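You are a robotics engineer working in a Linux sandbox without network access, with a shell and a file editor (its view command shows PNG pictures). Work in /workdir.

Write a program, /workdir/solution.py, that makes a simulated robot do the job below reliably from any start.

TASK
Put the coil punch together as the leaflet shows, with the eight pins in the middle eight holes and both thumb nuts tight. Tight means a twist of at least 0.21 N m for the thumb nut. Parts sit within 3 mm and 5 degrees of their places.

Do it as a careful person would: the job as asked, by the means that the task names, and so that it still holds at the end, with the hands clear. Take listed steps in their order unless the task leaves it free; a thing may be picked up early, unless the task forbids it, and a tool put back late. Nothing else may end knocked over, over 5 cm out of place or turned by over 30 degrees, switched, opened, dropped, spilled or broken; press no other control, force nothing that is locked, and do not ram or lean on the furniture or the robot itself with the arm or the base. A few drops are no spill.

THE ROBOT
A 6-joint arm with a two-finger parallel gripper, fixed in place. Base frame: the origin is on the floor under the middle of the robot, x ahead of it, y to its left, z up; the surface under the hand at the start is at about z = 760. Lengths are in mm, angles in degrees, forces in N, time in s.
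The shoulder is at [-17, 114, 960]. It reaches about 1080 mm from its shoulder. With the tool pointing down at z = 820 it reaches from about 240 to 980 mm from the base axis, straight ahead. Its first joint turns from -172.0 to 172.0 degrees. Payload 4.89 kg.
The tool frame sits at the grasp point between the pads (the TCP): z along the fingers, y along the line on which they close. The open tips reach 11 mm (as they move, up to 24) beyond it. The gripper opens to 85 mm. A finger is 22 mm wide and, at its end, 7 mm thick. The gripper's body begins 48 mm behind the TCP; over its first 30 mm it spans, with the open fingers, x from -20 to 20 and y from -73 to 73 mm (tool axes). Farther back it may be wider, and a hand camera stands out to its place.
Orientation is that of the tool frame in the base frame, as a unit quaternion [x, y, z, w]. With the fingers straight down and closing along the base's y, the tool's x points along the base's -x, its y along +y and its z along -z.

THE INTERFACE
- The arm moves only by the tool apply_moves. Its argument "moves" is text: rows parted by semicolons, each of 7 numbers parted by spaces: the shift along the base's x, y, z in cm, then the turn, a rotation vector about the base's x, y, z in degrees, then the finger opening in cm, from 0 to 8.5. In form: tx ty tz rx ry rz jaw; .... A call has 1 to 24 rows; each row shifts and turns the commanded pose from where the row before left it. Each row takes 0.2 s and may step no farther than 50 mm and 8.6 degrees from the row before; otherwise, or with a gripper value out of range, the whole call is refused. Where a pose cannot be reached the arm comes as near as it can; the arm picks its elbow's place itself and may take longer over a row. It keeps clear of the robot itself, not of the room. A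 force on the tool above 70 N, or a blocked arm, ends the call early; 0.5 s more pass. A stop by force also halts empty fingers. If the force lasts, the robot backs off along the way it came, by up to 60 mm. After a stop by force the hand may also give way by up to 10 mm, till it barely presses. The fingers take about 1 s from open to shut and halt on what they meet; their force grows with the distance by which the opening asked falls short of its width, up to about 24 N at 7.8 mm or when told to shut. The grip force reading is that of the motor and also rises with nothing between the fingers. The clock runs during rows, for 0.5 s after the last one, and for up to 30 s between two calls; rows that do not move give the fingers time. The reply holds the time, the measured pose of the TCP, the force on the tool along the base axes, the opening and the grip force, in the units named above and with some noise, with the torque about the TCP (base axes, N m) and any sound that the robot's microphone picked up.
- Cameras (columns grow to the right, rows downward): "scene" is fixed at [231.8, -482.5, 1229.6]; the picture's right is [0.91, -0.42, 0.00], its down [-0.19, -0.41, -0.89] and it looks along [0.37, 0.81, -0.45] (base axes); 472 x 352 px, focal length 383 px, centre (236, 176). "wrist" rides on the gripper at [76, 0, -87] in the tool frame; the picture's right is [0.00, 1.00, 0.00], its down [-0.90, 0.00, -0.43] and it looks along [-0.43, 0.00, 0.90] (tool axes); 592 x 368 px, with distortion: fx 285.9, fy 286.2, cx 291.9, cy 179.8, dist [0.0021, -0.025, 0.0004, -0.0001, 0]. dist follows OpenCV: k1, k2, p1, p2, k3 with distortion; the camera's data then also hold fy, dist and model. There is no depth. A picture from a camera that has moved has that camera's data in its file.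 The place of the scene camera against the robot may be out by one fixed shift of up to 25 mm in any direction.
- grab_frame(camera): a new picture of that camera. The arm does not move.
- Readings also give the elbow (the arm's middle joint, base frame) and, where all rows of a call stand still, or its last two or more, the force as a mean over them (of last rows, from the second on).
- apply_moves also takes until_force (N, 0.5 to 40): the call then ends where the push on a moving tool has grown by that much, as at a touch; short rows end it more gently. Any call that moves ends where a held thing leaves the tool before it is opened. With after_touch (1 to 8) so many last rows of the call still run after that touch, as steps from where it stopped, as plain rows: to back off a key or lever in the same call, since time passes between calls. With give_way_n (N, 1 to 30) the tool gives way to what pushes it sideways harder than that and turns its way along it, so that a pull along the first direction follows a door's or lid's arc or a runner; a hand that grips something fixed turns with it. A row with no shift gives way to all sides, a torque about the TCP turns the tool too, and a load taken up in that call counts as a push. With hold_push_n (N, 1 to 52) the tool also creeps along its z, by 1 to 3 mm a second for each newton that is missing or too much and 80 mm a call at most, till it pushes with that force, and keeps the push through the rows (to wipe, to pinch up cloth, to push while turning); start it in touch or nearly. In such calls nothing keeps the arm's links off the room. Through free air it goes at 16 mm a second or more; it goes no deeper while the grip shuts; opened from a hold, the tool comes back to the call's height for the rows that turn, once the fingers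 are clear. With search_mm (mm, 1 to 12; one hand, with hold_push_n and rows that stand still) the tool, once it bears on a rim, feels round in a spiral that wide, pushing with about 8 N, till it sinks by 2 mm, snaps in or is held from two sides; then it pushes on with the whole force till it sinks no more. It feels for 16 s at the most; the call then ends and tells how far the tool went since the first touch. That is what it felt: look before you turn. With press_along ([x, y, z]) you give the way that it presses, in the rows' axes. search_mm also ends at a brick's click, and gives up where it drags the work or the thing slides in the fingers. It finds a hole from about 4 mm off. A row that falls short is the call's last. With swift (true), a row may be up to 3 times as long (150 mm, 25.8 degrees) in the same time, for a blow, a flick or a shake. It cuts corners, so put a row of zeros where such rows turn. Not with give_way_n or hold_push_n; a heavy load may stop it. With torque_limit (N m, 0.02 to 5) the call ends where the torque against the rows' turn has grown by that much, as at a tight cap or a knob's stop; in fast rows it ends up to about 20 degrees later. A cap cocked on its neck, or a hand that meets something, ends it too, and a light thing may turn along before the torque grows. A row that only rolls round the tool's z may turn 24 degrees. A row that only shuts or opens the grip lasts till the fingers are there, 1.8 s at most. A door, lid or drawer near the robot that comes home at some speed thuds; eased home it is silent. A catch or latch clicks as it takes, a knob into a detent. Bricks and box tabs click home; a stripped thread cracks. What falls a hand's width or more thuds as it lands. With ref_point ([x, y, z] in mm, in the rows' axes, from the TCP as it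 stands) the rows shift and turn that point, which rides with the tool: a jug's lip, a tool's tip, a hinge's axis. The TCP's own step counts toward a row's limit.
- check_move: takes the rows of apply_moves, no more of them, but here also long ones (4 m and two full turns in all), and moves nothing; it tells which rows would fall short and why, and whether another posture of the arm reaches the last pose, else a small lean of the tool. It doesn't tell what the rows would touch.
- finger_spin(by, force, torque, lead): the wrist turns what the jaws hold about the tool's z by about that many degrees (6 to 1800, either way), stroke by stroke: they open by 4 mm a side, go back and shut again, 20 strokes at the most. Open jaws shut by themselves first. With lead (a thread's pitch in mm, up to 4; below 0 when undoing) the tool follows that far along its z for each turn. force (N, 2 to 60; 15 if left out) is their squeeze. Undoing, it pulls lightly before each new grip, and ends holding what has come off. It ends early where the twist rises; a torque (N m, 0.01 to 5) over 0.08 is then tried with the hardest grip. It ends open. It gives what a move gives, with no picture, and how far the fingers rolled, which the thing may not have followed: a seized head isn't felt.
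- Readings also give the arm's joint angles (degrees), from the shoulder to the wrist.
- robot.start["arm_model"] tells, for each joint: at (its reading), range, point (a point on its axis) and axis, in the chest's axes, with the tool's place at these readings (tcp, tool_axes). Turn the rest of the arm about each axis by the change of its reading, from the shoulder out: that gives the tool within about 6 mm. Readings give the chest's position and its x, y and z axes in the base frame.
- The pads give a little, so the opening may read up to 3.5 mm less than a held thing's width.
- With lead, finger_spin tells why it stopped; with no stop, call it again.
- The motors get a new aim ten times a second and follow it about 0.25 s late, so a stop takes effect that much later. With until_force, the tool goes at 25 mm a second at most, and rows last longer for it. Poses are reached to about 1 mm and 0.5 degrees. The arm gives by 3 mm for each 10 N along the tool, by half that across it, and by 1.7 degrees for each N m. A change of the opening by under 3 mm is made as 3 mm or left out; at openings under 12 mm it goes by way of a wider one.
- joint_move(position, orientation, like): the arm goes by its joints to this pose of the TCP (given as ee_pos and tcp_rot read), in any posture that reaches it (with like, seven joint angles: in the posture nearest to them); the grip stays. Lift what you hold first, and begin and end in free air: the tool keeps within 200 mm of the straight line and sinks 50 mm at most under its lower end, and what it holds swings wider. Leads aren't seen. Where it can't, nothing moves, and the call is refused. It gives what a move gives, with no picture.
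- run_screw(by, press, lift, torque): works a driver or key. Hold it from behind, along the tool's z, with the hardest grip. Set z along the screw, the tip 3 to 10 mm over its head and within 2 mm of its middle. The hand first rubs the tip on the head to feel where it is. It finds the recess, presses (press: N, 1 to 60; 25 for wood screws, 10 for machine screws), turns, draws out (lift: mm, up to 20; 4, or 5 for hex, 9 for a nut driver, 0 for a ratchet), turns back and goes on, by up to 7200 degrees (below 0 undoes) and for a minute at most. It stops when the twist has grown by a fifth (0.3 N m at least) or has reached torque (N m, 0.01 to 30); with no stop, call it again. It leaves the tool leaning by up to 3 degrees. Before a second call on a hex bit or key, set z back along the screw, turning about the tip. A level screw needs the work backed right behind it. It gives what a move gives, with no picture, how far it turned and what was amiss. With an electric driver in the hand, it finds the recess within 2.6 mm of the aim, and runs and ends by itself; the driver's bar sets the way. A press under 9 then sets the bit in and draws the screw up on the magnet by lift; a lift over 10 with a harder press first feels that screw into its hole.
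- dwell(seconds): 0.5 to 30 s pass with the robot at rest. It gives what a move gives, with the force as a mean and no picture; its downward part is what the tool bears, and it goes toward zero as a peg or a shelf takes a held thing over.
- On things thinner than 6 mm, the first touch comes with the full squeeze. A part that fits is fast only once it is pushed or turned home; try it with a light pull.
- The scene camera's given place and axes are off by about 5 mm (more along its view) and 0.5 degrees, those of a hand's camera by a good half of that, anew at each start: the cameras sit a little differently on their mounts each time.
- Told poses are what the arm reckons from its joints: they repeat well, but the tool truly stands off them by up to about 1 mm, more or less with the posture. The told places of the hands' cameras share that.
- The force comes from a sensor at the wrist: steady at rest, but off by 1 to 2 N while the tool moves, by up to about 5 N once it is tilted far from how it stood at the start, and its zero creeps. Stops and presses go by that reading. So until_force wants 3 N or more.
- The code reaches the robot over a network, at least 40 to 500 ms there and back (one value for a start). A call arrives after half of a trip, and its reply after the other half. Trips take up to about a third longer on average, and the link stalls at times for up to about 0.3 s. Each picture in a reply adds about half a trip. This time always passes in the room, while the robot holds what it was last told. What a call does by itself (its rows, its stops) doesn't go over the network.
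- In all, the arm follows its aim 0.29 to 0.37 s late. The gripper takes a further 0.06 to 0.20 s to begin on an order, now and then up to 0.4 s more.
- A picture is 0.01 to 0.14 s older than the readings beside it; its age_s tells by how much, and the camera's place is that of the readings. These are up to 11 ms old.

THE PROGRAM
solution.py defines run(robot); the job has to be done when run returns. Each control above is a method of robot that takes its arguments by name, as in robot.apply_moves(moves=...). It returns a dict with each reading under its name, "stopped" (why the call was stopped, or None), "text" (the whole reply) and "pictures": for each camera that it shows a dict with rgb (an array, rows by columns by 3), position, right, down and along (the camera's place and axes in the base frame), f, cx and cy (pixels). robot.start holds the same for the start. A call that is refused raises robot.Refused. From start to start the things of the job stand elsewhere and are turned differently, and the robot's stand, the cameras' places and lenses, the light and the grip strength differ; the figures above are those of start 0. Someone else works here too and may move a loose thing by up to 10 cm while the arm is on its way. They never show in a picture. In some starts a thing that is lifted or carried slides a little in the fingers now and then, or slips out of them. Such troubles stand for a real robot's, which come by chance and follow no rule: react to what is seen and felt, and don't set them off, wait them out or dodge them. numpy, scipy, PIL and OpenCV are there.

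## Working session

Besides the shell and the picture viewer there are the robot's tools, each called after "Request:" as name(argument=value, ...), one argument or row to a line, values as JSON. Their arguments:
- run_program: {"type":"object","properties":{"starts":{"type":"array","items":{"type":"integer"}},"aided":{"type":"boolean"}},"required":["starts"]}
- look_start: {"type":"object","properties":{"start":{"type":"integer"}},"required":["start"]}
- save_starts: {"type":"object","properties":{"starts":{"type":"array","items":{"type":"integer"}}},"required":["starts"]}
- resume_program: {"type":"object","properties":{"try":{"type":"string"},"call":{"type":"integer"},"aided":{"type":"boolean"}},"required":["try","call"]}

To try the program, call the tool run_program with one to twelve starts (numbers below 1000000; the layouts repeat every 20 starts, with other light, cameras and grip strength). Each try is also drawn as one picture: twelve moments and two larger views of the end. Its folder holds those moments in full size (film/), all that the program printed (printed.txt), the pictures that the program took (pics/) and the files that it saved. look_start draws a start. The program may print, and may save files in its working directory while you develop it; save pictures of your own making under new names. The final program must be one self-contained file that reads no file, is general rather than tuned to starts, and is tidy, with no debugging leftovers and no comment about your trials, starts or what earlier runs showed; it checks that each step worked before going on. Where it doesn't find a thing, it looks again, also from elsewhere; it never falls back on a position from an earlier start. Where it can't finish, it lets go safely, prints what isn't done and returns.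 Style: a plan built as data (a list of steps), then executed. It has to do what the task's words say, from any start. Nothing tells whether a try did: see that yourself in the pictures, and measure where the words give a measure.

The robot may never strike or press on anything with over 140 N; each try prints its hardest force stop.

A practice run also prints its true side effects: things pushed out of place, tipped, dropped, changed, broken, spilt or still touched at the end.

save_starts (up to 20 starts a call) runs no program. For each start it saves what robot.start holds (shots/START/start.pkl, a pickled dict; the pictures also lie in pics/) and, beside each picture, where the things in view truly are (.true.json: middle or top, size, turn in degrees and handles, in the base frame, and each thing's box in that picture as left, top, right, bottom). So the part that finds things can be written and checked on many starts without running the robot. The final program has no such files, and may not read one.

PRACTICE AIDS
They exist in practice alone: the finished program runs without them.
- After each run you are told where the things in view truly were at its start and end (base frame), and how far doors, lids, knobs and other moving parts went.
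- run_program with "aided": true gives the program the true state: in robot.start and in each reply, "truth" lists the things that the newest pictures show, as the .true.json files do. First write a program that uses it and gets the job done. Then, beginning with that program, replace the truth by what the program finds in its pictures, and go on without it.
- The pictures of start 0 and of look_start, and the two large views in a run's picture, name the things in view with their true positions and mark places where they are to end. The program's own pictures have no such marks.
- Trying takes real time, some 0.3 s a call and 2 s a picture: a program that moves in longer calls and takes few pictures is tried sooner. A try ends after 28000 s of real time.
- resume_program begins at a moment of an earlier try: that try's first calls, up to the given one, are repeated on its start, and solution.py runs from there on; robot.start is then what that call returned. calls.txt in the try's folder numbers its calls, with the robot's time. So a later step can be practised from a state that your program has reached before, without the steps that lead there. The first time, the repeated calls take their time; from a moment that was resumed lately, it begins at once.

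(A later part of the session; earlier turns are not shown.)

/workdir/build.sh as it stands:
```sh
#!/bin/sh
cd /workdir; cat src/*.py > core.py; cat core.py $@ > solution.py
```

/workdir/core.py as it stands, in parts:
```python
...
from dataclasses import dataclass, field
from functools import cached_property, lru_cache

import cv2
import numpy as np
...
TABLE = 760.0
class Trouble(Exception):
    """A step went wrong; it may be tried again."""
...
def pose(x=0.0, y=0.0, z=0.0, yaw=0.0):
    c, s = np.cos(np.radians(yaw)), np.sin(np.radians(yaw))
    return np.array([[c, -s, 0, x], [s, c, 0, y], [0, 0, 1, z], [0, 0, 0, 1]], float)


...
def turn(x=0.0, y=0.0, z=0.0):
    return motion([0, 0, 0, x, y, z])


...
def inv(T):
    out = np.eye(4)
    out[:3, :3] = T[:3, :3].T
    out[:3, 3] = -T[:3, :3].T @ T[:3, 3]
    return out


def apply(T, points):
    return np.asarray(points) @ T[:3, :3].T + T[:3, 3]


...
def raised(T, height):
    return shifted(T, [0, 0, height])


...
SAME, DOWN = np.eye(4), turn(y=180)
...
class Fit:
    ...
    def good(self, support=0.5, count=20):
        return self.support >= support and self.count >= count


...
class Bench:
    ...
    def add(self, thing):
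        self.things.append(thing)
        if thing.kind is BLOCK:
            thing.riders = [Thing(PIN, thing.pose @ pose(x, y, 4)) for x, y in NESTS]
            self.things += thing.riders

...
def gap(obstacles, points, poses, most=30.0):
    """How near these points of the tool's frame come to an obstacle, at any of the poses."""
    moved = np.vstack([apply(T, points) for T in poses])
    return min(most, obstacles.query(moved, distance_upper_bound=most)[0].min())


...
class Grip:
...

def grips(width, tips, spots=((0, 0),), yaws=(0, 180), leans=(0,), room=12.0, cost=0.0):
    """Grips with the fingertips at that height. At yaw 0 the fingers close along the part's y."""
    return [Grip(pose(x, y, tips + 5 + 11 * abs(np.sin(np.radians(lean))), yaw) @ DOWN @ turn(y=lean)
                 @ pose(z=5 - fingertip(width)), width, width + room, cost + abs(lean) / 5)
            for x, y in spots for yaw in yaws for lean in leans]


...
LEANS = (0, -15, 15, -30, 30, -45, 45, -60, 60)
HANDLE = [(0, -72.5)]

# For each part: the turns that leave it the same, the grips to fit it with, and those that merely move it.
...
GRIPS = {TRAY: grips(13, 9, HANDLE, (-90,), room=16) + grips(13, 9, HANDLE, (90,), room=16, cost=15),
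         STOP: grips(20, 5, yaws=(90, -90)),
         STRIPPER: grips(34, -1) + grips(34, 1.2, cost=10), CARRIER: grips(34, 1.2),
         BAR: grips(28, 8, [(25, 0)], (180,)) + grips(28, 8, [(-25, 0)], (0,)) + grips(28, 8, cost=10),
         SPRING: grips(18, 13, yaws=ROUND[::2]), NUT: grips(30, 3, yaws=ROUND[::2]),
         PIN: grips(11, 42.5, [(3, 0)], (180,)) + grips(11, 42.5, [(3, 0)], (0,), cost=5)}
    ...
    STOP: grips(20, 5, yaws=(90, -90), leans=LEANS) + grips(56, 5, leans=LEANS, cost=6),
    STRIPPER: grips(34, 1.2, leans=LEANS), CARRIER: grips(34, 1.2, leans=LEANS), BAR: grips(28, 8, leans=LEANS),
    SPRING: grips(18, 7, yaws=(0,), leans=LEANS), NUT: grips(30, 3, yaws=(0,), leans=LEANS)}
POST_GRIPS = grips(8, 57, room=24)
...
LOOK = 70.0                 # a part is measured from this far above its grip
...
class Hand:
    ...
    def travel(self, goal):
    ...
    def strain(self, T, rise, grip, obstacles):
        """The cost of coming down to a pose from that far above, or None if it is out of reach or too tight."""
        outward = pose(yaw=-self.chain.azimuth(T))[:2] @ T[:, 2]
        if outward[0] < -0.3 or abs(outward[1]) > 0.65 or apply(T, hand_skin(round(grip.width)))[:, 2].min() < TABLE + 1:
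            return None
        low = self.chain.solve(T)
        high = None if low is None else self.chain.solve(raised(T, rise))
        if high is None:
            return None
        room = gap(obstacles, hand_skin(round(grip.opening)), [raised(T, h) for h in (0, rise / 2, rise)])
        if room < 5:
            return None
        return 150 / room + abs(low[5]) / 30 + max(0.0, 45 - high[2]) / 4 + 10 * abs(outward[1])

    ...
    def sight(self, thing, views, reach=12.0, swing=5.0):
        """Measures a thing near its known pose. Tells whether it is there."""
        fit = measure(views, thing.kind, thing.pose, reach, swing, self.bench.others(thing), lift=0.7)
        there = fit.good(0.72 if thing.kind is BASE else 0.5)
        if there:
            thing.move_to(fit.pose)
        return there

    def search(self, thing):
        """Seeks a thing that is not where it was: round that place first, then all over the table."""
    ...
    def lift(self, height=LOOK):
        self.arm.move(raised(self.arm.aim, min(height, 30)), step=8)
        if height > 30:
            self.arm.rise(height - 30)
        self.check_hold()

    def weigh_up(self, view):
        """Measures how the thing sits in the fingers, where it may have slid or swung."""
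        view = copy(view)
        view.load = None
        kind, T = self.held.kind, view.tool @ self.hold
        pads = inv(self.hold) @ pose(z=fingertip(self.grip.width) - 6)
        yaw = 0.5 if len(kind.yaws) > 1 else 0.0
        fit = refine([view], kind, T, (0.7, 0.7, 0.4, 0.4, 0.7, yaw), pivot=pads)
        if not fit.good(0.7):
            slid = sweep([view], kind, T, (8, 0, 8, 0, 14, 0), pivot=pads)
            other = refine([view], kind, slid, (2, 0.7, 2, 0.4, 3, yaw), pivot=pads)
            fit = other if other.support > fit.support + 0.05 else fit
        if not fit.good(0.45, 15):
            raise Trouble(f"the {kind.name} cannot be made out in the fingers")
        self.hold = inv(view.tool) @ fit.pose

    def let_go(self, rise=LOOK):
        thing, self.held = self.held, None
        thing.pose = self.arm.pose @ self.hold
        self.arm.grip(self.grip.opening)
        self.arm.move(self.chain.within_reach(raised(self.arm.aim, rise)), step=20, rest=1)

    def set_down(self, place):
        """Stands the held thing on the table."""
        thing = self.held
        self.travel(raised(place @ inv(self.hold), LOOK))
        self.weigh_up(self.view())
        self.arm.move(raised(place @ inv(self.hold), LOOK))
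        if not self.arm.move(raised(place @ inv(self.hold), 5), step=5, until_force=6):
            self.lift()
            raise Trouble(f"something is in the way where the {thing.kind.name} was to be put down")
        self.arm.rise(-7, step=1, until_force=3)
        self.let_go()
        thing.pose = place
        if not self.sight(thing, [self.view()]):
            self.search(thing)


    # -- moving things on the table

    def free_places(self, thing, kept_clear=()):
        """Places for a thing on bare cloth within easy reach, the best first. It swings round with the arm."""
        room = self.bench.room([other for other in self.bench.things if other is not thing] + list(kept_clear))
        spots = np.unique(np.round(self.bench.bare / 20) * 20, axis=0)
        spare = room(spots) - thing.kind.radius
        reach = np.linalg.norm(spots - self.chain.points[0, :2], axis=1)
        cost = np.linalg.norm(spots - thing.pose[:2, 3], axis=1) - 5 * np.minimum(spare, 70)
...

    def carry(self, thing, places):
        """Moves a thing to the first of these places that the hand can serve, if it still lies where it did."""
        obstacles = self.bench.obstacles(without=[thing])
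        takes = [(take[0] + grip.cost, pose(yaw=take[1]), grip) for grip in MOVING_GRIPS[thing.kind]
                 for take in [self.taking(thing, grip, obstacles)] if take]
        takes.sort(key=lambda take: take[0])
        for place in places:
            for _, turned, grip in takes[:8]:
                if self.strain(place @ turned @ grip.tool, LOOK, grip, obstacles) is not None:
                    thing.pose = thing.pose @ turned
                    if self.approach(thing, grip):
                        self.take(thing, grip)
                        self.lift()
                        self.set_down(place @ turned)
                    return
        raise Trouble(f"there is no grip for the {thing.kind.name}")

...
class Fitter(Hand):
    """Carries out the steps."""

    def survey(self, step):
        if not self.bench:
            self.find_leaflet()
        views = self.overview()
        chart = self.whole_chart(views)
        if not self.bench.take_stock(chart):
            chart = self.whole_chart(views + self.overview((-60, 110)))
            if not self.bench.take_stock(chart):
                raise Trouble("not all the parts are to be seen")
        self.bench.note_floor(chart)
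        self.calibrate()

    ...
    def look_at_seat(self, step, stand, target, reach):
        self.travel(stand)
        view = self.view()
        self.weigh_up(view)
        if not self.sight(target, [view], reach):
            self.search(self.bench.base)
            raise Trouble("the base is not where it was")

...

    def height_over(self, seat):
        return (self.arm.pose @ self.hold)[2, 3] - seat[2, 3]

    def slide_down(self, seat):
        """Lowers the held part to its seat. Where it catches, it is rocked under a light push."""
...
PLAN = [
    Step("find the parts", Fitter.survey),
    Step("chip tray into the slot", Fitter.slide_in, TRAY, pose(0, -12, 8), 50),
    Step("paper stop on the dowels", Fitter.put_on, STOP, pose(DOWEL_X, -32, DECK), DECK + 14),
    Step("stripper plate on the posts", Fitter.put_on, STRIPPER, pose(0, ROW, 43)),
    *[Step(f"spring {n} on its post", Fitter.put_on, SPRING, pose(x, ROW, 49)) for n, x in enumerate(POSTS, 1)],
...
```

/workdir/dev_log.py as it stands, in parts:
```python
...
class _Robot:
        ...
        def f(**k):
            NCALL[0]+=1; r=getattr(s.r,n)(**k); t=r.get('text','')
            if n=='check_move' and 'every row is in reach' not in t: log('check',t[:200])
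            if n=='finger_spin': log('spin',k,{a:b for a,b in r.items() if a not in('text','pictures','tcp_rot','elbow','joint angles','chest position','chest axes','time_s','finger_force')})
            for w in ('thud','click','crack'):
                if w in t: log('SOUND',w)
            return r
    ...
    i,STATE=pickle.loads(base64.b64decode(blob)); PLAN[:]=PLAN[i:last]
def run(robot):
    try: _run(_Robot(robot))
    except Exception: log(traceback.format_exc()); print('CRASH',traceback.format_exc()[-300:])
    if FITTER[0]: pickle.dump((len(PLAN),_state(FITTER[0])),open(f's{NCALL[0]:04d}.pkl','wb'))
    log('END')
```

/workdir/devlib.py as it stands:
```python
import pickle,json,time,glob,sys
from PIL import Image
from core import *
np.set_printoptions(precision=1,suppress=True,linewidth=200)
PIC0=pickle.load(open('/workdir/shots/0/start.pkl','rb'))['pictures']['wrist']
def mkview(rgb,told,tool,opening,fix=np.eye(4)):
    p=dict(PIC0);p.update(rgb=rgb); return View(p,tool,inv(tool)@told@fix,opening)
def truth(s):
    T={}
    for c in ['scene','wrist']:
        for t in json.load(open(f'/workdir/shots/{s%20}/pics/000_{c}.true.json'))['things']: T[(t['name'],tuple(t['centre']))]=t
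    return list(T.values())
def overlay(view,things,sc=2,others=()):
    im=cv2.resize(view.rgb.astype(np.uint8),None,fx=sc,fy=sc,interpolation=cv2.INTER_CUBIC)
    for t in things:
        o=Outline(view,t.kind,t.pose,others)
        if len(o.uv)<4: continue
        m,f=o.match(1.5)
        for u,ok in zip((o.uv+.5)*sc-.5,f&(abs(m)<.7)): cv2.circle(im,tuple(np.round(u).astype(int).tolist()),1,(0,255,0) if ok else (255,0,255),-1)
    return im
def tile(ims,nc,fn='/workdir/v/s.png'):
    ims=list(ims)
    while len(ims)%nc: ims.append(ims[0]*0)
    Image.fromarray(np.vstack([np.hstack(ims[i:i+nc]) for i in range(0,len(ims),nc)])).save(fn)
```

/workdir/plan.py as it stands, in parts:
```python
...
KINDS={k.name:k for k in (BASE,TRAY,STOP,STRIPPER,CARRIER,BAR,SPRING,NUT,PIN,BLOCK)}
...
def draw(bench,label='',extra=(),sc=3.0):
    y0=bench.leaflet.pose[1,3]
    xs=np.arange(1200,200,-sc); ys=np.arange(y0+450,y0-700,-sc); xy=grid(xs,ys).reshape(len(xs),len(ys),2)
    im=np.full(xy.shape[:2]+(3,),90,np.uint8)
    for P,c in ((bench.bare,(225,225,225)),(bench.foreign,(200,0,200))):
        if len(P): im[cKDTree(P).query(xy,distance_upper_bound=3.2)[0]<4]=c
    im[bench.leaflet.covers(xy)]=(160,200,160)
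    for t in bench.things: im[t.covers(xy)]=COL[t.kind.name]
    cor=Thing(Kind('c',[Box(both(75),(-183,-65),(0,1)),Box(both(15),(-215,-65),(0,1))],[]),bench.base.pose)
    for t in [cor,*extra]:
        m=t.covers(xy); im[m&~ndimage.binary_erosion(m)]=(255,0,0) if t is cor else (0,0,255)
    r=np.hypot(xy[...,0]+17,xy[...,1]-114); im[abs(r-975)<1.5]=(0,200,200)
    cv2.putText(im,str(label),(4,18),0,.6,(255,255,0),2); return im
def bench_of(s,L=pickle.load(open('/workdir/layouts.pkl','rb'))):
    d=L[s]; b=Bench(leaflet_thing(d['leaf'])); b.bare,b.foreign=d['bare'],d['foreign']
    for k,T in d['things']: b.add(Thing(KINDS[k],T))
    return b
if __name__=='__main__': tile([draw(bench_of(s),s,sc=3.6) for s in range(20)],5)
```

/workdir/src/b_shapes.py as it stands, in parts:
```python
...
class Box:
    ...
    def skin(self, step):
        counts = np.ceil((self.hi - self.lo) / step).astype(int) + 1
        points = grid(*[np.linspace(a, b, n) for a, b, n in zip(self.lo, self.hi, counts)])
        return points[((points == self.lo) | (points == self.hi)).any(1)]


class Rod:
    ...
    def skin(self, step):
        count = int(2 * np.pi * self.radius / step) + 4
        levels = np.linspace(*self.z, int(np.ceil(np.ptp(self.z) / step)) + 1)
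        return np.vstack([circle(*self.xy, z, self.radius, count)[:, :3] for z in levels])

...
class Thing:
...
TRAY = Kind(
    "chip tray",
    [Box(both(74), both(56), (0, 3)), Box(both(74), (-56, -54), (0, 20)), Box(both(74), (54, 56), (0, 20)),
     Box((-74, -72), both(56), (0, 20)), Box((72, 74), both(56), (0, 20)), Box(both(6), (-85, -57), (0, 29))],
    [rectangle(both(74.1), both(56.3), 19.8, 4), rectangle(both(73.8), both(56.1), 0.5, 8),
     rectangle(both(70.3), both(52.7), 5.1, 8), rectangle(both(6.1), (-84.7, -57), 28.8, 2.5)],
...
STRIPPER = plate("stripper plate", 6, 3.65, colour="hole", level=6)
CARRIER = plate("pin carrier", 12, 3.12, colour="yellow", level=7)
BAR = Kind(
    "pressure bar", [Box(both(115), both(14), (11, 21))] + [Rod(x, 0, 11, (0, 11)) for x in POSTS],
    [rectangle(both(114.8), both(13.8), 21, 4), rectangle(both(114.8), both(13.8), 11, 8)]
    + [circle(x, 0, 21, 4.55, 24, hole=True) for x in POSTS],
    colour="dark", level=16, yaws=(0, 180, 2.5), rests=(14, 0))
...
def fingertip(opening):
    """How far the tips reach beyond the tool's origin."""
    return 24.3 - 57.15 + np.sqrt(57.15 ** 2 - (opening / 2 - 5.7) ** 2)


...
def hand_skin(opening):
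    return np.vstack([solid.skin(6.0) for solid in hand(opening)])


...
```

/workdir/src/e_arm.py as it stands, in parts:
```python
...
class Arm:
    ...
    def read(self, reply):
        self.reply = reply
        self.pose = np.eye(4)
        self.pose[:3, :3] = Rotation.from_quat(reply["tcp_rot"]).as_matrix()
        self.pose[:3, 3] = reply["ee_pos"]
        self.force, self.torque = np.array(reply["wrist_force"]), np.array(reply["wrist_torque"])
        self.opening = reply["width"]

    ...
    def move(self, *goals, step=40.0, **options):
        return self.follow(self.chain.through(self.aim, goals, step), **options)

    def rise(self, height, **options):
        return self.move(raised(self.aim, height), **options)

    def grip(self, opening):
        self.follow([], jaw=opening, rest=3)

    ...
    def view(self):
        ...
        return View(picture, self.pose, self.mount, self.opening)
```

```bash
cd /workdir && cat > ed.py <<'E'
def sub(fn,a,b):
    fn='/workdir/src/'+[f for f in __import__('os').listdir('/workdir/src') if f.startswith(fn)][0]
    s=open(fn).read(); assert s.count(a)==1,(fn,a,s.count(a)); open(fn,'w').write(s.replace(a,b))
def cut(fn,a,b,new):
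    """replace from a up to (not including) b"""
    fn='/workdir/src/'+[f for f in __import__('os').listdir('/workdir/src') if f.startswith(fn)][0]
    s=open(fn).read(); assert s.count(a)==1,(fn,a,s.count(a)); i=s.index(a); j=s.index(b,i) if b else len(s); open(fn,'w').write(s[:i]+new+s[j:])
E
python - <<'E'
from ed import *
sub('g','''        if outward[0] < -0.3 or abs(outward[1]) > 0.65 or apply(T, hand_skin(round(grip.width)))[:, 2].min() < TABLE + 1:
            return None
''','''        skin = hand_skin(round(grip.opening))
        if outward[0] < -0.3 or abs(outward[1]) > 0.65 or apply(T, skin[skin[:, 2] < -20])[:, 2].min() < TABLE + 10:
            return None
''')
sub('g',"gap(obstacles, hand_skin(round(grip.opening)), [raised","gap(obstacles, skin, [raised")
cut('f','def grips(','ROUND =','''def grips(width, tips, spots=((0, 0),), yaws=(0, 180), leans=(0,), room=12.0, cost=0.0, cants=(0,)):
    """Grips with the fingertips at that height. At yaw 0 the fingers close along the part's y.

    A lean turns the hand about that line; a cant tilts the line itself.
    """
    found = []
    for (x, y), yaw, lean, cant in product(spots, yaws, leans, cants):
        height = tips + 5 + 11 * np.sin(np.radians(abs(lean))) + (width + room) / 2 * np.sin(np.radians(abs(cant)))
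        tool = pose(x, y, height, yaw) @ DOWN @ turn(x=cant) @ turn(y=lean) @ pose(z=5 - fingertip(width))
        found.append(Grip(tool, width, width + room, cost + abs(lean) / 5 + abs(cant)))
    return found


''')
sub('a','from functools import cached_property, lru_cache\n','from functools import cached_property, lru_cache\nfrom itertools import product\n')
sub('f','''    STRIPPER: grips(34, 1.2, leans=LEANS), CARRIER: grips(34, 1.2, leans=LEANS), BAR: grips(28, 8, leans=LEANS),
''','''    STRIPPER: grips(34, 1.2, MIDDLE, leans=LEANS) + grips(34, -7, MIDDLE, leans=LEANS, cants=CANTS),
    CARRIER: grips(34, 1.2, MIDDLE, leans=LEANS) + grips(34, -3, MIDDLE, leans=LEANS, cants=CANTS),
    BAR: grips(28, 8, MIDDLE, leans=LEANS) + grips(28, 2, MIDDLE, leans=LEANS, cants=CANTS),
''')
sub('f','''HANDLE = [(0, -72.5)]
''','''CANTS = (-10, 10, -20, 20)
HANDLE, MIDDLE = [(0, -72.5)], [(0, 0), (-20, 0), (20, 0)]
''')
sub('g','''        if outward[0] < -0.3 or abs(outward[1]) > 0.65 or apply(T, skin[skin[:, 2] < -20])[:, 2].min() < TABLE + 10:
''','''        over_table = apply(T, skin)[:, 2] - TABLE - np.where(skin[:, 2] < -20, 10, 0)
        if outward[0] < -0.3 or abs(outward[1]) > 0.65 or over_table.min() < 0:
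''')
s=open('plan.py').read()
s=s.replace("    for k,T in d['things']: b.add(Thing(KINDS[k],T))","    for k,T in d['things']:\n        T=T.copy(); T[2,3]=760+min(KINDS[k].rests,key=lambda r:abs(760+r-T[2,3]))\n        if k!='punch pin': b.add(Thing(KINDS[k],T))").replace("r=np.hypot(xy[...,0]+17,xy[...,1]-114); im[abs(r-975)<1.5]","r=np.hypot(xy[...,0]-60,xy[...,1]); im[abs(r-905)<1.5]")
open('plan.py','w').write(s)
E
./build.sh dev_log.py; (OMP_NUM_THREADS=1 timeout 560 python t_room.py 0 1 2 3 4 5 6 7 8 9 > /tmp/a.txt &  OMP_NUM_THREADS=1 timeout 560 python t_room.py 10 11 12 13 14 15 16 18 19 >/tmp/b.txt; wait); cat /tmp/a.txt /tmp/b.txt
```

```text
0 10s tray lean 0 w13; |; bar lean 10 w28
1 10s spring lean 0 w18; spring lean 0 w18; tray lean 45 w13; tray lean 0 w13; |
2 8s spring lean 0 w18; tray lean 0 w13; |
3 7s drag -98.0 [-130.  -75.]; tray lean 0 w13; |
4 10s tray lean 0 w3; |; stop lean 0 w56; bar lean 15 w28
5 6s tray lean 0 w13; |
6 6s tray lean 15 w3; |
7 16s tray lean 0 w13; drag 98.0 [150.   0.]; tray lean 0 w13; |
8 15s stop lean 0 w20; tray lean 0 w13; |; bar lean 10 w28
9 11s tray lean 0 w3; |; bar lean 25 w28
10 9s spring lean 0 w18; drag 98.0 [-60.   0.]; tray lean 15 w3; |; bar lean 10 w28
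11 8s spring lean 0 w18; drag -98.0 [-52.  30.]; drag 98.0 [-52. -30.]; tray lean 15 w13; |
12 8s stop lean 0 w20; spring lean 0 w18; tray lean 0 w13; |
13 10s stop lean 0 w20; spring lean 0 w18; tray lean 0 w3; |
14 15s stop lean 0 w20; spring lean 0 w18; tray lean 0 w13; |; spring lean 30 w18
15 7s tray lean 0 w3; |
16 9s tray lean 0 w3; |
18 10s spring lean 0 w18; tray lean 0 w13; |
19 9s TROUBLE there is no room to slide the tray in
```

```bash
cd /workdir && python - <<'E'
from ed import *
sub('g','''        if not fit.good(0.45, 15):
            raise Trouble(f"the {kind.name} cannot be made out in the fingers")
        self.hold = inv(view.tool) @ fit.pose
''','''        if fit.good(0.45, 15):
            self.hold = inv(view.tool) @ fit.pose
        return fit.good(0.45, 15)
''')
cut('g','    def set_down(self','    # -- moving things','''    def set_down(self, place):
        """Stands the held thing on the table."""
        thing = self.held
        self.travel(raised(place @ inv(self.hold), LOOK))
        self.weigh_up(self.view())
        goal = place @ inv(self.hold)
        self.arm.move(raised(goal, LOOK), raised(goal, 55))
        if not self.arm.move(raised(goal, 4), step=4, until_force=6) and self.height_over(place) > 9:
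            self.lift()
            raise Trouble(f"something is in the way where the {thing.kind.name} was to be put down")
        self.arm.rise(-8, step=1, until_force=3)
        self.let_go()
        thing.pose = place
        if not self.sight(thing, [self.view()]):
            self.search(thing)

    def height_over(self, place):
        return (self.arm.pose @ self.hold)[2, 3] - place[2, 3]

''')
sub('h','''    def height_over(self, seat):
        return (self.arm.pose @ self.hold)[2, 3] - seat[2, 3]

''','')
sub('g','''    def carry(self, thing, places):''','''    def put_away(self):
        """Stands whatever the fingers hold on a free place."""
        thing = self.held
        thing.pose = self.arm.pose @ self.hold
        obstacles = self.bench.obstacles(without=[thing])
        for place in self.free_places(thing):
            if self.strain(place @ inv(self.hold), LOOK, self.grip, obstacles) is not None:
                return self.set_down(place)
        raise Trouble(f"there is no place for the {thing.kind.name}")

    def carry(self, thing, places):''')
sub('h','''        self.weigh_up(view)
        if not self.sight(target, [view], reach):
''','''        if not self.weigh_up(view):
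            raise Trouble(f"the {step.kind.name} cannot be made out in the fingers")
        if not self.sight(target, [view], reach):
''')
cut('h','def run(robot)',None,'''def run(robot):
    fitter = Fitter(robot)
    for number, step in enumerate(PLAN):
        if not fitter.attempt(step):
            print("Not done:", "; ".join(rest.name for rest in PLAN[number:]))
            return
    print("The coil punch is put together.")
''')
sub('h','''    def survey(self, step):''','''    def attempt(self, step):
        for _ in range(4):
            try:
                if self.held and (self.grip not in GRIPS.get(step.kind, ()) or step.kind is TRAY):
                    self.put_away()
                step.action(self, step)
                return True
            except (Trouble, self.arm.robot.Refused) as trouble:
                print(f"{step.name}: {trouble}")
        return False

    def survey(self, step):''')
E
./build.sh dev_log.py
```

```text
(no output)
```

Request:
run_program(
  starts=[35,41,43],
)

```text
start 35: the program ran to its end; ended at 363 s after 254 calls; force stops 0; side effects: none; picture: runs/029_start35/film.png
truly, at the start (base frame, mm): punch base middle [738.0, 215.0, 823.0], turned -91.0 degrees; chip tray middle [905.0, 34.0, 775.0], turned -177.0 degrees; paper stop middle [612.0, -22.0, 770.0], turned -5.0 degrees; stripper plate middle [663.0, 511.0, 777.0], turned -90.0 degrees; pin carrier middle [728.0, 511.0, 780.0], turned -90.0 degrees; pressure bar middle [510.0, 529.0, 770.0], turned 108.0 degrees; punch pin middle [687.0, 10.0, 790.0], turned -78.0 degrees; punch pin middle [693.0, -19.0, 790.0], turned -78.0 degrees; punch pin middle [699.0, -49.0, 790.0], turned -78.0 degrees; punch pin middle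 [705.0, -78.0, 790.0], turned -78.0 degrees; punch pin middle [722.0, 17.0, 790.0], turned -78.0 degrees; punch pin middle [728.0, -12.0, 790.0], turned -78.0 degrees; punch pin middle [734.0, -41.0, 790.0], turned -78.0 degrees; punch pin middle [741.0, -71.0, 790.0], turned -78.0 degrees; die spring middle [467.0, -25.0, 772.0], turned -23.0 degrees; die spring middle [613.0, 333.0, 772.0], turned 9.0 degrees
truly, at the end (base frame, mm): punch base middle [738.0, 215.0, 823.0], turned -91.0 degrees; chip tray middle [491.0, 233.0, 775.0], turned -77.0 degrees; paper stop middle [612.0, -22.0, 770.0], turned -5.0 degrees; stripper plate middle [663.0, 511.0, 777.0], turned -90.0 degrees; pin carrier middle [728.0, 511.0, 780.0], turned -90.0 degrees; pressure bar middle [510.0, 529.0, 770.0], turned 108.0 degrees; punch pin middle [687.0, 10.0, 790.0], turned -78.0 degrees; punch pin middle [693.0, -19.0, 790.0], turned -78.0 degrees; punch pin middle [699.0, -49.0, 790.0], turned -78.0 degrees; punch pin middle [705.0, -78.0, 790.0], turned -78.0 degrees; punch pin middle [722.0, 17.0, 790.0], turned -78.0 degrees; punch pin middle [728.0, -12.0, 790.0], turned -78.0 degrees; punch pin middle [734.0, -41.0, 790.0], turned -78.0 degrees; punch pin middle [741.0, -71.0, 790.0], turned -78.0 degrees; die spring middle [467.0, -25.0, 772.0], turned -23.0 degrees; die spring middle [613.0, 333.0, 772.0], turned 9.0 degrees
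chip tray into the slot: the tray does not enter the slot
chip tray into the slot: the chip tray has slipped out of the fingers
chip tray into the slot: the tray does not enter the slot
chip tray into the slot: the chip tray has slipped out of the fingers
Not done: chip tray into the slot; paper stop on the dowels; stripper plate on the posts; spring 1 on its post; spring 2 on its post; pin carrier on the springs; pin 1 in its hole; pin 2 in its hole; pin 3 in its hole; pin 4 in its hole; pin 5 in its hole; pin 6 in its hole; pin 7 in its hole; pin 8 in its hole; pressure bar on the posts; thumb nut 1 tight; thumb nut 2 tight

start 41: the program ran to its end; ended at 723 s after 469 calls; force stops 0; side effects: die drawer is still touched; picture: runs/029_start41/film.png
truly, at the start (base frame, mm): punch base middle [700.0, 161.0, 823.0], turned -90.0 degrees; chip tray middle [1010.0, -80.0, 775.0], turned 37.0 degrees; paper stop middle [484.0, -203.0, 770.0], turned -69.0 degrees; stripper plate middle [598.0, 491.0, 777.0], turned -80.0 degrees; pin carrier middle [662.0, 503.0, 780.0], turned -80.0 degrees; pressure bar middle [814.0, 421.0, 770.0], turned 85.0 degrees; punch pin middle [715.0, -25.0, 790.0], turned -85.0 degrees; punch pin middle [718.0, -55.0, 790.0], turned -85.0 degrees; punch pin middle [721.0, -85.0, 790.0], turned -85.0 degrees; punch pin middle [724.0, -115.0, 790.0], turned -85.0 degrees; punch pin middle [751.0, -22.0, 790.0], turned -85.0 degrees; punch pin middle [754.0, -52.0, 790.0], turned -85.0 degrees; punch pin middle [757.0, -82.0, 790.0], turned -85.0 degrees; punch pin middle [759.0, -111.0, 790.0], turned -85.0 degrees; die spring middle [595.0, 200.0, 772.0], turned -130.0 degrees; die spring middle [538.0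, 204.0, 772.0], turned -106.0 degrees
truly, at the end (base frame, mm): punch base middle [700.0, 161.0, 823.0], turned -90.0 degrees; chip tray middle [551.0, 165.0, 787.0], turned -91.0 degrees; paper stop middle [484.0, -203.0, 770.0], turned -69.0 degrees; stripper plate middle [598.0, 491.0, 777.0], turned -80.0 degrees; pin carrier middle [662.0, 503.0, 780.0], turned -80.0 degrees; pressure bar middle [814.0, 421.0, 770.0], turned 85.0 degrees; punch pin middle [715.0, -25.0, 790.0], turned -85.0 degrees; punch pin middle [718.0, -55.0, 790.0], turned -85.0 degrees; punch pin middle [721.0, -85.0, 790.0], turned -85.0 degrees; punch pin middle [724.0, -115.0, 790.0], turned -85.0 degrees; punch pin middle [751.0, -22.0, 790.0], turned -85.0 degrees; punch pin middle [754.0, -52.0, 790.0], turned -85.0 degrees; punch pin middle [757.0, -82.0, 790.0], turned -85.0 degrees; punch pin middle [759.0, -111.0, 790.0], turned -85.0 degrees; die spring middle [438.0, 280.0, 772.0], turned -112.0 degrees; die spring middle [538.0, 320.0, 772.0], turned -102.0 degrees
chip tray into the slot: the tray does not enter the slot
chip tray into the slot: the tray does not enter the slot
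chip tray into the slot: the tray does not enter the slot
chip tray into the slot: the tray does not enter the slot
Not done: chip tray into the slot; paper stop on the dowels; stripper plate on the posts; spring 1 on its post; spring 2 on its post; pin carrier on the springs; pin 1 in its hole; pin 2 in its hole; pin 3 in its hole; pin 4 in its hole; pin 5 in its hole; pin 6 in its hole; pin 7 in its hole; pin 8 in its hole; pressure bar on the posts; thumb nut 1 tight; thumb nut 2 tight

start 43: the program ran to its end; ended at 509 s after 286 calls; force stops 0; side effects: die carrier is still touched; picture: runs/029_start43/film.png
truly, at the start (base frame, mm): punch base middle [583.0, 167.0, 823.0], turned 166.0 degrees; chip tray middle [868.0, -67.0, 775.0], turned -102.0 degrees; paper stop middle [372.0, 74.0, 770.0], turned 176.0 degrees; stripper plate middle [537.0, 463.0, 777.0], turned -124.0 degrees; pin carrier middle [591.0, 426.0, 780.0], turned -124.0 degrees; pressure bar middle [775.0, 328.0, 770.0], turned -91.0 degrees; punch pin middle [632.0, -44.0, 790.0], turned -95.0 degrees; punch pin middle [630.0, -74.0, 790.0], turned -95.0 degrees; punch pin middle [627.0, -104.0, 790.0], turned -95.0 degrees; punch pin middle [625.0, -134.0, 790.0], turned -95.0 degrees; punch pin middle [668.0, -47.0, 790.0], turned -95.0 degrees; punch pin middle [665.0, -77.0, 790.0], turned -95.0 degrees; punch pin middle [663.0, -107.0, 790.0], turned -95.0 degrees; punch pin middle [661.0, -137.0, 790.0], turned -95.0 degrees; die spring middle [670.0, 12.0, 772.0], turned -37.0 degrees; die spring middle [758.0, 164.0, 772.0], turned 26.0 degrees
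truly, at the end (base frame, mm): punch base middle [497.0, 92.0, 823.0], turned -164.0 degrees; chip tray middle [489.0, 117.0, 783.0], turned -163.0 degrees; paper stop middle [548.0, 141.0, 810.0], turned -164.0 degrees; stripper plate middle [504.0, 68.0, 806.0], turned -163.0 degrees; pin carrier middle [504.0, 69.0, 866.0], turned -163.0 degrees; pressure bar middle [775.0, 328.0, 770.0], turned -91.0 degrees; punch pin middle [632.0, -44.0, 790.0], turned -95.0 degrees; punch pin middle [630.0, -74.0, 790.0], turned -95.0 degrees; punch pin middle [627.0, -104.0, 790.0], turned -95.0 degrees; punch pin middle [625.0, -134.0, 790.0], turned -95.0 degrees; punch pin middle [668.0, -47.0, 790.0], turned -95.0 degrees; punch pin middle [665.0, -77.0, 790.0], turned -95.0 degrees; punch pin middle [663.0, -107.0, 790.0], turned -95.0 degrees; punch pin middle [661.0, -137.0, 790.0], turned -95.0 degrees; die spring middle [597.0, 96.0, 821.0], turned 64.0 degrees; die spring middle [410.0, 40.0, 821.0], turned 20.0 degrees
pin carrier on the springs: the pin carrier sticks on its way down
pin carrier on the springs: there is no free way for the hand
pin carrier on the springs: there is no free way for the hand
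pin carrier on the springs: there is no free way for the hand
Not done: pin carrier on the springs; pin 1 in its hole; pin 2 in its hole; pin 3 in its hole; pin 4 in its hole; pin 5 in its hole; pin 6 in its hole; pin 7 in its hole; pin 8 in its hole; pressure bar on the posts; thumb nut 1 tight; thumb nut 2 tight
```

```bash
cd /workdir; ./lg 029_start35 | head -64 | cut -c1-170
```

```text
[0] == 0 find the parts t=0 cpu=0
[3] leaflet [890. 360.] -97 0.59
[3] leaflet [890. 360.] -95 0.64
[35] fit calibrate punch base [11] d [0.51 0.35 4.81 0.47 -0.09 -0.12] at [743.4 214. 764.8] -90.81 sup 0.98/326
[35] fit calibrate punch base [12] d [1.07 -2.02 4.42 0.11 -0.35 -0.24] at [738.5 209.8 764.4] -90.93 sup 0.97/353
[35] fit calibrate punch base [13] d [-0.18 -2.9 4.64 0.05 -0.41 -0.26] at [738.4 209.6 764.6] -90.95 sup 0.98/353
[35] fit calibrate punch base [14] d [-1.02 -0.56 4.43 -0.25 0.22 -0.11] at [734.2 215.4 764.4] -90.81 sup 0.98/345
[35] calib [74.07 1.58 -82.33] [2.19 -0.66 4.79 -0.07 0.37 0.03] [738.82 214.71 760.] -90.76
[35] == 1 chip tray into the slot t=64 cpu=23
[39] fit measure chip tray [15] d [0.13 0.34 0.19 0. 0. 0.25] at [906. 19.7 760.2] -176.83 sup 0.85/165
[42] settle [-0.19 -0.2 -0.17] [-0.11 -0.12 -0.04]
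[43] move 12 {6} OK z 31.5 F [0.7 0.4 0.5] M [-0.06 0.1 0.01] w 21.1
[49] fit weigh_up chip tray [16] d [-0.13 0.43 0.12 -0.22 -0.18 -0.26] at [606.2 216.1 830.3] -90.58 sup 0.89/71
[51] move 13 {6} OK z 36.4 F [0.4 0.2 0.3] M [-0.05 0.08 0.01] w 2.9
[52] move 8 {3} STOP row 8: F z 31.2 F [0.5 -0.4 0.4] M [0.09 0.04 -0.01] w 2.9
[55] fit measure chip tray [17] d [-0. -0.16 0.46 0. -0. -0.09] at [606.7 215.4 760.5] -90.85 sup 0.74/168
[58] fit measure punch base [18] d [-0.37 0.3 -0.04 0. 0. -0.11] at [739.1 215.1 760.] -90.87 sup 0.97/314
[62] fit measure chip tray [19] d [0.37 0.13 -0.56 0. -0. -0.15] at [607.9 216. 759.9] -91.0 sup 0.84/132
[64] settle [0.11 -0.25 -0.4] [-0.34 0.23 -0.09]
[65] move 12 {6} OK z 34.1 F [0.5 0.2 1.] M [-0.03 0.1 0.02] w 28.8
[68] fit weigh_up chip tray [20] d [-0.43 -0.51 0.02 -0.03 1. -0.1] at [608. 215.4 767.9] -90.89 sup 0.82/33
[71] settle [-0.04 0.01 -0.13] [-0.39 -0.08 0.02]
[72] move 14 {5} STOP row 6: F z 44.1 F [0.5 0.3 -0.6] M [-0.05 0.11 0.01] w 14.1
[74] fit weigh_up chip tray [21] d [-0.1 0.06 0.05 -0.11 0.75 0.27] at [605.3 216.7 769.6] -91.39 sup 0.76/33
[79] settle [0.16 0.11 -0.02] [-0.17 0.2 0.06]
[80] move 14 {5} STOP row 6: F z 42.2 F [-0.3 -0.1 -0.2] M [0.01 0.04 0.03] w 14.1
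[82] fit weigh_up chip tray [22] d [-0.03 0.03 0.01 -0.19 0.1 -0.1] at [605.9 217.8 768.6] -90.71 sup 0.82/33
[85] settle [0.08 -0.03 -0.27] [-0.02 0.21 0.08]
[86] move 14 {5} STOP row 6: F z 43.6 F [-0.3 0.1 -0.2] M [0. 0.02 0.02] w 14.1
[88] fit weigh_up chip tray [23] d [0. -0.04 0.02 -0.07 -0.06 -0.07] at [605.6 216.7 769.9] -90.65 sup 0.85/33
[91] settle [-0.11 0.01 0.09] [-0.21 -0.06 0.12]
[92] move 14 {5} STOP row 6: F z 44.4 F [0.1 0.4 -0.1] M [-0.06 0.05 0.] w 14.1
[94] fit weigh_up chip tray [24] d [-0.1 0. 0.07 -0.01 0.09 -0.09] at [605.9 218.8 770.2] -90.67 sup 0.84/32
[101] settle [-0.18 -0.23 0.09] [0.13 -0.04 -0.08]
[102] move 14 {5} STOP row 7: F z 44.8 F [-0.4 0.6 -0.4] M [-0.09 0. 0.01] w 14.1
[104] fit weigh_up chip tray [25] d [0.02 0.01 0.02 -0.05 0.03 -0.03] at [605.4 217.2 771.] -90.53 sup 0.84/32
[115] settle [-0.09 0.36 -0.03] [-0.39 0.16 0.23]
[116] move 14 {5} STOP row 6: F z 43.1 F [-0.1 0.2 -0.6] M [-0.04 0.04 0.01] w 14.1
[118] fit weigh_up chip tray [26] d [0.02 0.03 0.02 -0.03 0.14 0.15] at [605. 216.2 769.2] -90.91 sup 0.81/32
[126] settle [0.01 -0.22 -0.02] [0.03 -0.33 0.04]
[127] move 14 {5} STOP row 6: F z 44.3 F [-0.6 0.7 -0.7] M [-0.11 0.08 0.07] w 14.1
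[128] TROUBLE the tray does not enter the slot
[131] fit weigh_up chip tray [27] d [-0.39 0.08 0.16 -0.1 -0.35 0.02] at [500.6 181. 830.5] -90.47 sup 0.87/31
[133] move 13 {6} OK z 39.4 F [0.9 0.2 0.2] M [-0.03 0.16 0.01] w 14.1
[134] move 8 {3} STOP row 8: F z 34.4 F [0.2 0.3 1.2] M [-0.04 0.07 0.] w 14.1
[137] fit measure chip tray [28] d [0.32 -0.16 -0.46 -0. -0. -0.22] at [498.8 181.6 759.5] -90.79 sup 0.81/140
[137] == 1 chip tray into the slot t=207 cpu=27
[141] fit measure chip tray [29] d [0.06 0.1 0.1 -0. -0. -0.09] at [498.8 181.5 759.6] -90.88 sup 0.81/132
[142] settle [-0.04 0.14 0.24] [-0.11 0. -0.07]
[143] move 12 {6} OK z 33.2 F [0.4 0.6 0.2] M [-0.09 0.05 0.01] w 29.1
[146] move 1 {} STOP row 1: the held thing left the tool z 103.6 F [0.3 0.4 0.] M [-0.08 0.05 0.01] w 0.0
[146] TROUBLE the chip tray has slipped out of the fingers
[146] == 1 chip tray into the slot t=221 cpu=28
[150] fit measure chip tray [30] d [0.49 -0.04 0.48 -0. -0. -1.25] at [508.4 169.7 830.5] -91.35 sup 0.16/116
[157] fit measure chip tray [32] d [0.52 -0.04 -0.36 0. -0. -0.17] at [489.2 184.5 759.6] -91.45 sup 0.80/131
[160] settle [-0.24 0.12 0.13] [-0.35 -0.11 -0.19]
[161] move 12 {6} OK z 32.8 F [0.3 0.4 0.5] M [-0.07 0.05 0.01] w 28.8
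[167] fit weigh_up chip tray [33] d [-0.41 -0.98 -0.1 -0.56 0.78 -0.36] at [605.9 217.1 828.5] -90.51 sup 0.85/33
[169] move 13 {6} OK z 37.2 F [0. 0. 0.1] M [-0.02 0.03 0.01] w 14.1
[170] move 8 {3} STOP row 7: F z 33.0 F [0.4 0.5 0.9] M [-0.06 0.09 0.01] w 14.1
[173] fit measure chip tray [34] d [-0.72 -0.36 0.1 0. -0. 0.29] at [604.7 217.8 760.1] -91.36 sup 0.82/136
[176] fit measure punch base [35] d [0.14 -0.1 0. -0. 0. 0.13] at [739. 214.9 760.] -90.74 sup 0.98/313
[180] fit measure chip tray [36] d [0.09 0.1 -0.3 0. -0. -0.03] at [604.8 217.8 759.8] -91.39 sup 0.78/134
[181] settle [0.33 -0.18 -0.34] [0.11 -0. -0.25]
```

```bash
cd /workdir && ./lg 029_start43 | sed -n '5,200p' | grep -v 'settle\|move 12 {6} OK' | cut -c1-170
```

```text
[35] fit calibrate punch base [12] d [-0.23 0.21 -0.49 0.36 -0.33 -0.06] at [585.8 163.6 759.5] 165.46 sup 0.95/355
[35] fit calibrate punch base [13] d [0.66 0.55 -0.5 0.33 -0.13 -0.04] at [586.2 163.2 759.5] 165.48 sup 0.92/340
[35] fit calibrate punch base [14] d [0.15 0.22 -0.69 -0.3 -0.37 -0.01] at [579.7 163.8 759.3] 165.51 sup 0.96/346
[35] calib [78.75 1.93 -87.58] [1.93 -2.5 -1.84 -0.1 0.39 -0.2] [582.64 166.96 760.] 165.84
[35] == 1 chip tray into the slot t=66 cpu=22
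[39] fit measure paper stop [15] d [-0.01 -0.08 -0.75 -0. 0. 0.32] at [371.8 73.9 759.2] 176.36 sup 0.95/92
[50] fit weigh_up paper stop [16] d [-0.19 -0.44 -0.09 -0.04 0.18 -0.24] at [441. -160.6 829.8] 140.66 sup 0.81/59
[52] move 13 {6} OK z 33.8 F [-0.2 0.3 1.5] M [-0.03 -0.03 0.] w 20.2
[53] move 8 {3} STOP row 8: F z 29.0 F [-0.6 -0.1 1.2] M [0.01 -0.1 0.] w 20.2
[56] fit measure paper stop [17] d [-0.12 0.7 -0.67 -0. 0. 0.15] at [441.7 -161. 759.3] 140.62 sup 1.00/82
[60] fit measure punch base [18] d [-0.12 -0.05 -0.2 -0. -0. -0.01] at [582.8 167. 759.8] 165.83 sup 0.83/210
[64] move 27 {6} OK z 80.2 F [-0.6 0.5 1.1] M [-0.08 -0.1 0.01] w 31.7
[67] move 38 {35} OK z 77.7 F [9.6 11.1 -1.7] M [0.15 -0.17 0.03] w 7.9
[77] fit measure chip tray [20] d [-0.85 0.88 -1.36 -0. -0. 0.17] at [881.8 -69.8 758.6] -102.29 sup 0.76/130
[87] fit weigh_up chip tray [21] d [-0.5 0.34 -0.15 0.23 -1.01 0.23] at [456.3 219.9 831.] -163.18 sup 0.83/36
[89] move 13 {6} OK z 37.2 F [-0.7 0.1 0.9] M [0. -0.1 0.] w 14.0
[90] move 8 {3} STOP row 7: F z 33.6 F [-0.4 0.9 1.7] M [-0.31 -0.02 0.01] w 14.0
[93] fit measure chip tray [22] d [0.48 0.27 -0.52 0. -0. -0.52] at [455.1 221.3 759.5] -162.92 sup 0.88/131
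[96] fit measure punch base [23] d [-0.46 -0.27 -0.34 -0. 0. -0.11] at [497.1 92.1 759.7] -163.32 sup 0.96/313
[101] fit measure chip tray [24] d [0.31 -0.43 0.39 0. 0. 0.07] at [455.7 221.9 759.9] -162.85 sup 0.81/145
[108] fit weigh_up chip tray [25] d [-0.4 0.15 0.59 0.03 0.14 -0.31] at [456.3 222.4 769.3] -162.54 sup 0.80/130
[112] move 14 {5} OK z 43.6 F [-0.7 0.2 -0.5] M [-0.01 -0.09 0.] w 14.0
[113] move 23 {10} OK z 43.5 F [-0.6 0.3 -0.5] M [-0.03 -0.06 0.] w 14.0
[114] move 8 {4} STOP row 7: F z 44.1 F [-0.8 1.3 0.3] M [-0.05 -0.08 -0.03] w 14.0
[115] move 4 {3} STOP row 4: F z 41.7 F [-0.8 0.7 0.6] M [-0.1 -0.12 0.] w 14.0
[118] fit confirm chip tray [26] d [0.23 0.01 -0.36 -0.12 0.03 0.19] at [493.5 103.5 767.3] -163.13 sup 0.93/30
[118] == 2 paper stop on the dowels t=218 cpu=29
[123] fit measure paper stop [27] d [-0.03 0.13 -0.33 -0. 0. 0.02] at [441.6 -161.2 759.] 140.64 sup 0.90/92
[135] fit weigh_up paper stop [28] d [-0.3 -0.44 -0.03 -0.13 -0.05 -0.26] at [497.5 116. 909.9] -163.0 sup 0.95/59
[135] fit measure punch base [28] d [-0.12 -0.05 0. -0. 0. 0.02] at [497.2 92.2 759.7] -163.29 sup 0.96/281
[143] move 9 {5} OK z 77.6 F [-0.1 -1.7 1.2] M [0.02 -0.07 0.01] w 20.2
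[144] move 2 {5} OK z 71.9 F [-1.1 -0.1 0.3] M [-0.02 -0.11 0.02] w 20.2
[145] move 5 {3} STOP row 5: F z 68.2 F [-0.2 0.1 1.4] M [0. -0.05 0.] w 20.2
[148] fit confirm paper stop [29] d [-0.26 -0.22 -0.04 -0.28 0.01 -0.29] at [548.1 141.1 799.6] -163.58 sup 1.00/76
[148] == 3 stripper plate on the posts t=267 cpu=29
[152] fit measure stripper plate [30] d [-0.53 0.29 -0.31 0. -0. 0.32] at [537.6 462.2 773.7] -123.59 sup 0.84/245
[162] fit weigh_up stripper plate [31] d [-0.61 -0.44 -0.32 -0.03 0.43 0.09] at [465.4 113.7 910.9] -162.97 sup 0.81/161
[162] fit measure punch base [31] d [-0.25 0.59 -0.26 -0. -0. -0.57] at [497.7 91.7 759.4] -163.29 sup 0.95/173
[174] move 9 {5} OK z 140.5 F [-0.3 0.6 -2.2] M [-0.1 -0.04 0.01] w 33.8
[176] move 25 {5} OK z 68.4 F [-0.5 -0.6 -2.4] M [0.08 -0.06 0.01] w 33.8
[177] move 5 {3} STOP row 5: F z 65.0 F [-1.2 0.4 -1.8] M [-0.09 -0.1 0.01] w 33.8
[180] fit confirm stripper plate [32] d [-0.02 -0.31 1.27 -0.09 -0.46 -0.02] at [504.8 68. 803.7] -163.31 sup 0.84/220
[180] == 4 spring 1 on its post t=322 cpu=30
[184] fit measure die spring [33] d [0.05 -0.41 -0.06 -0. -0. 0.] at [670. 11.4 759.9] 100.0 sup 0.96/82
[196] fit weigh_up die spring [34] d [0.21 -0.48 0.35 -0.02 -0. 0.] at [535.4 44.3 909.5] -163.32 sup 0.70/43
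[196] fit weigh_up die spring [34] d [-0.47 -0.48 0.32 0.05 0.36 -0.] at [535.9 44.2 908.5] -163.33 sup 0.70/44
[196] fit measure punch base [34] d [1.35 -0.09 0.94 -0. -0. 0.04] at [496.3 91.4 760.3] -163.25 sup 0.98/101
[208] move 9 {5} OK z 157.2 F [-0.7 0.2 0.7] M [-0.03 -0.12 0.02] w 16.6
[209] move 23 {5} STOP row 7: F z 144.8 F [-0.3 -0.3 1.5] M [0.06 -0.06 0.01] w 16.6
[210] move 9 {14} OK z 144.8 F [-0.2 -0.7 4.4] M [0.09 -0.15 0.01] w 16.6
[211] move 19 {5} STOP row 3: F z 144.8 F [-0.2 -0.1 1.9] M [0.03 -0.18 0.] w 16.6
[212] move 9 {14} OK z 144.8 F [-1.3 -0.7 6.5] M [0.1 -0.09 0.02] w 16.6
[213] move 19 {5} STOP row 3: F z 144.8 F [-0.8 -0.6 2.] M [0.08 -0.17 0.01] w 16.6
[214] move 9 {14} OK z 142.8 F [1.7 -1.2 0.2] M [-0.02 -0.21 0.01] w 16.6
[215] move 18 {5} OK z 90.8 F [-0.9 1.2 0.5] M [-0.18 -0.16 0.01] w 16.6
[216] move 5 {3} STOP row 5: F z 86.5 F [-0.9 1. 1.5] M [-0.15 -0.17 0.01] w 16.6
[219] fit confirm die spring [35] d [-0.29 -0.44 -1.79 -0.05 0.09 0.] at [597.5 96.2 807.6] -163.25 sup 0.85/60
[219] == 5 spring 2 on its post t=391 cpu=31
[223] fit measure die spring [36] d [-0.47 0. -0.13 -0. -0. 0.] at [758. 163.9 759.9] -160.0 sup 0.89/82
[235] fit weigh_up die spring [37] d [0.22 -0.33 0.18 0.19 -0.51 -0.] at [470.8 90.2 910.4] -163.33 sup 0.67/45
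[235] fit weigh_up die spring [37] d [-0.47 -0.29 1.01 0.26 0.17 -0.] at [471.3 90.2 909.6] -163.32 sup 0.64/45
[235] fit measure punch base [37] d [-0.03 -0.41 -0.27 -0. -0. 0.02] at [497.2 92.1 760.1] -163.23 sup 0.84/134
[239] move 9 {5} OK z 156.4 F [-0.9 0.8 0.8] M [-0.13 -0.12 0.01] w 16.9
[240] move 23 {5} OK z 90.0 F [-1. 0.6 0.9] M [-0.1 -0.14 0.01] w 16.9
[241] move 5 {3} STOP row 5: F z 86.1 F [-0.8 0.2 1.6] M [-0.04 -0.1 0.] w 16.9
[244] fit confirm die spring [38] d [-0.25 -0.12 -1.44 0.01 0.02 0.] at [410.8 40. 807.6] -163.23 sup 0.83/60
[244] == 6 pin carrier on the springs t=433 cpu=33
[248] fit measure pin carrier [39] d [-0.55 0.37 -0.65 -0. -0. 0.32] at [591.6 426.6 773.3] -123.61 sup 1.00/209
[257] fit weigh_up pin carrier [40] d [-0.22 -0.44 -0.59 -0.05 0.28 -0.01] at [464.7 113.2 910.8] -162.89 sup 0.90/159
[257] fit measure punch base [40] d [0.37 -0.03 0.17 -0. -0. 0.01] at [497.8 92.3 760.3] -163.23 sup 0.91/68
[270] move 9 {5} OK z 143.6 F [-1. 0.4 -1.1] M [-0.09 -0.15 -0.01] w 33.8
[271] move 15 {5} STOP row 10: F z 123.8 F [-0.3 -0.3 -2.9] M [0. -0.4 0.04] w 33.8
[272] move 9 {14} OK z 123.8 F [-0.6 0. 2.1] M [-0.04 -0.41 0.06] w 33.8
[273] move 8 {5} STOP row 3: F z 123.8 F [-0.2 0.4 0.] M [-0.09 -0.06 -0.05] w 33.8
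[274] move 9 {14} OK z 123.8 F [-0.6 0.2 3.4] M [-0.04 -0.2 0.02] w 33.8
[275] move 8 {5} STOP row 2: F z 123.8 F [-0.3 0.3 -0.9] M [-0.07 -0.23 -0.04] w 33.8
[276] move 9 {14} OK z 123.8 F [-0.7 0.5 4.5] M [-0.13 0.01 -0.04] w 33.8
[277] move 8 {5} STOP row 3: F z 123.8 F [-0.1 0.1 -0.1] M [-0.07 -0.07 -0.02] w 33.8
[278] move 9 {14} OK z 123.8 F [-0.1 0.4 3.7] M [-0.12 -0.02 0.02] w 33.8
[279] move 8 {5} STOP row 2: F z 123.8 F [0.4 1. -0.2] M [-0.21 0.14 -0.06] w 33.8
[280] move 9 {14} OK z 123.8 F [-0.6 0.7 4.6] M [-0.17 0. -0.02] w 33.8
[281] move 8 {5} STOP row 3: F z 123.8 F [-0.7 0.2 -0.5] M [-0.06 -0.25 -0.04] w 33.8
[282] move 9 {14} OK z 123.8 F [-0.2 0.3 3.6] M [-0.08 -0.14 0.04] w 33.8
[283] move 8 {5} STOP row 3: F z 123.8 F [0.5 0.3 -0.4] M [-0.13 0.01 0.01] w 33.8
[284] move 9 {14} OK z 123.8 F [-1.1 0.5 4.5] M [-0.07 -0.17 -0.05] w 33.8
[285] move 8 {5} STOP row 3: F z 123.8 F [-0.5 0. -0.7] M [-0.04 -0.34 -0.02] w 33.8
[286] move 9 {14} OK z 123.8 F [-0.6 0.6 5.] M [-0.14 0.02 -0.03] w 33.8
[286] TROUBLE the pin carrier sticks on its way down
[286] == 6 pin carrier on the springs t=509 cpu=33
[286] TROUBLE there is no free way for the hand
[286] == 6 pin carrier on the springs t=509 cpu=34
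[286] TROUBLE there is no free way for the hand
[286] == 6 pin carrier on the springs t=509 cpu=35
[286] TROUBLE there is no free way for the hand
[286] END
```

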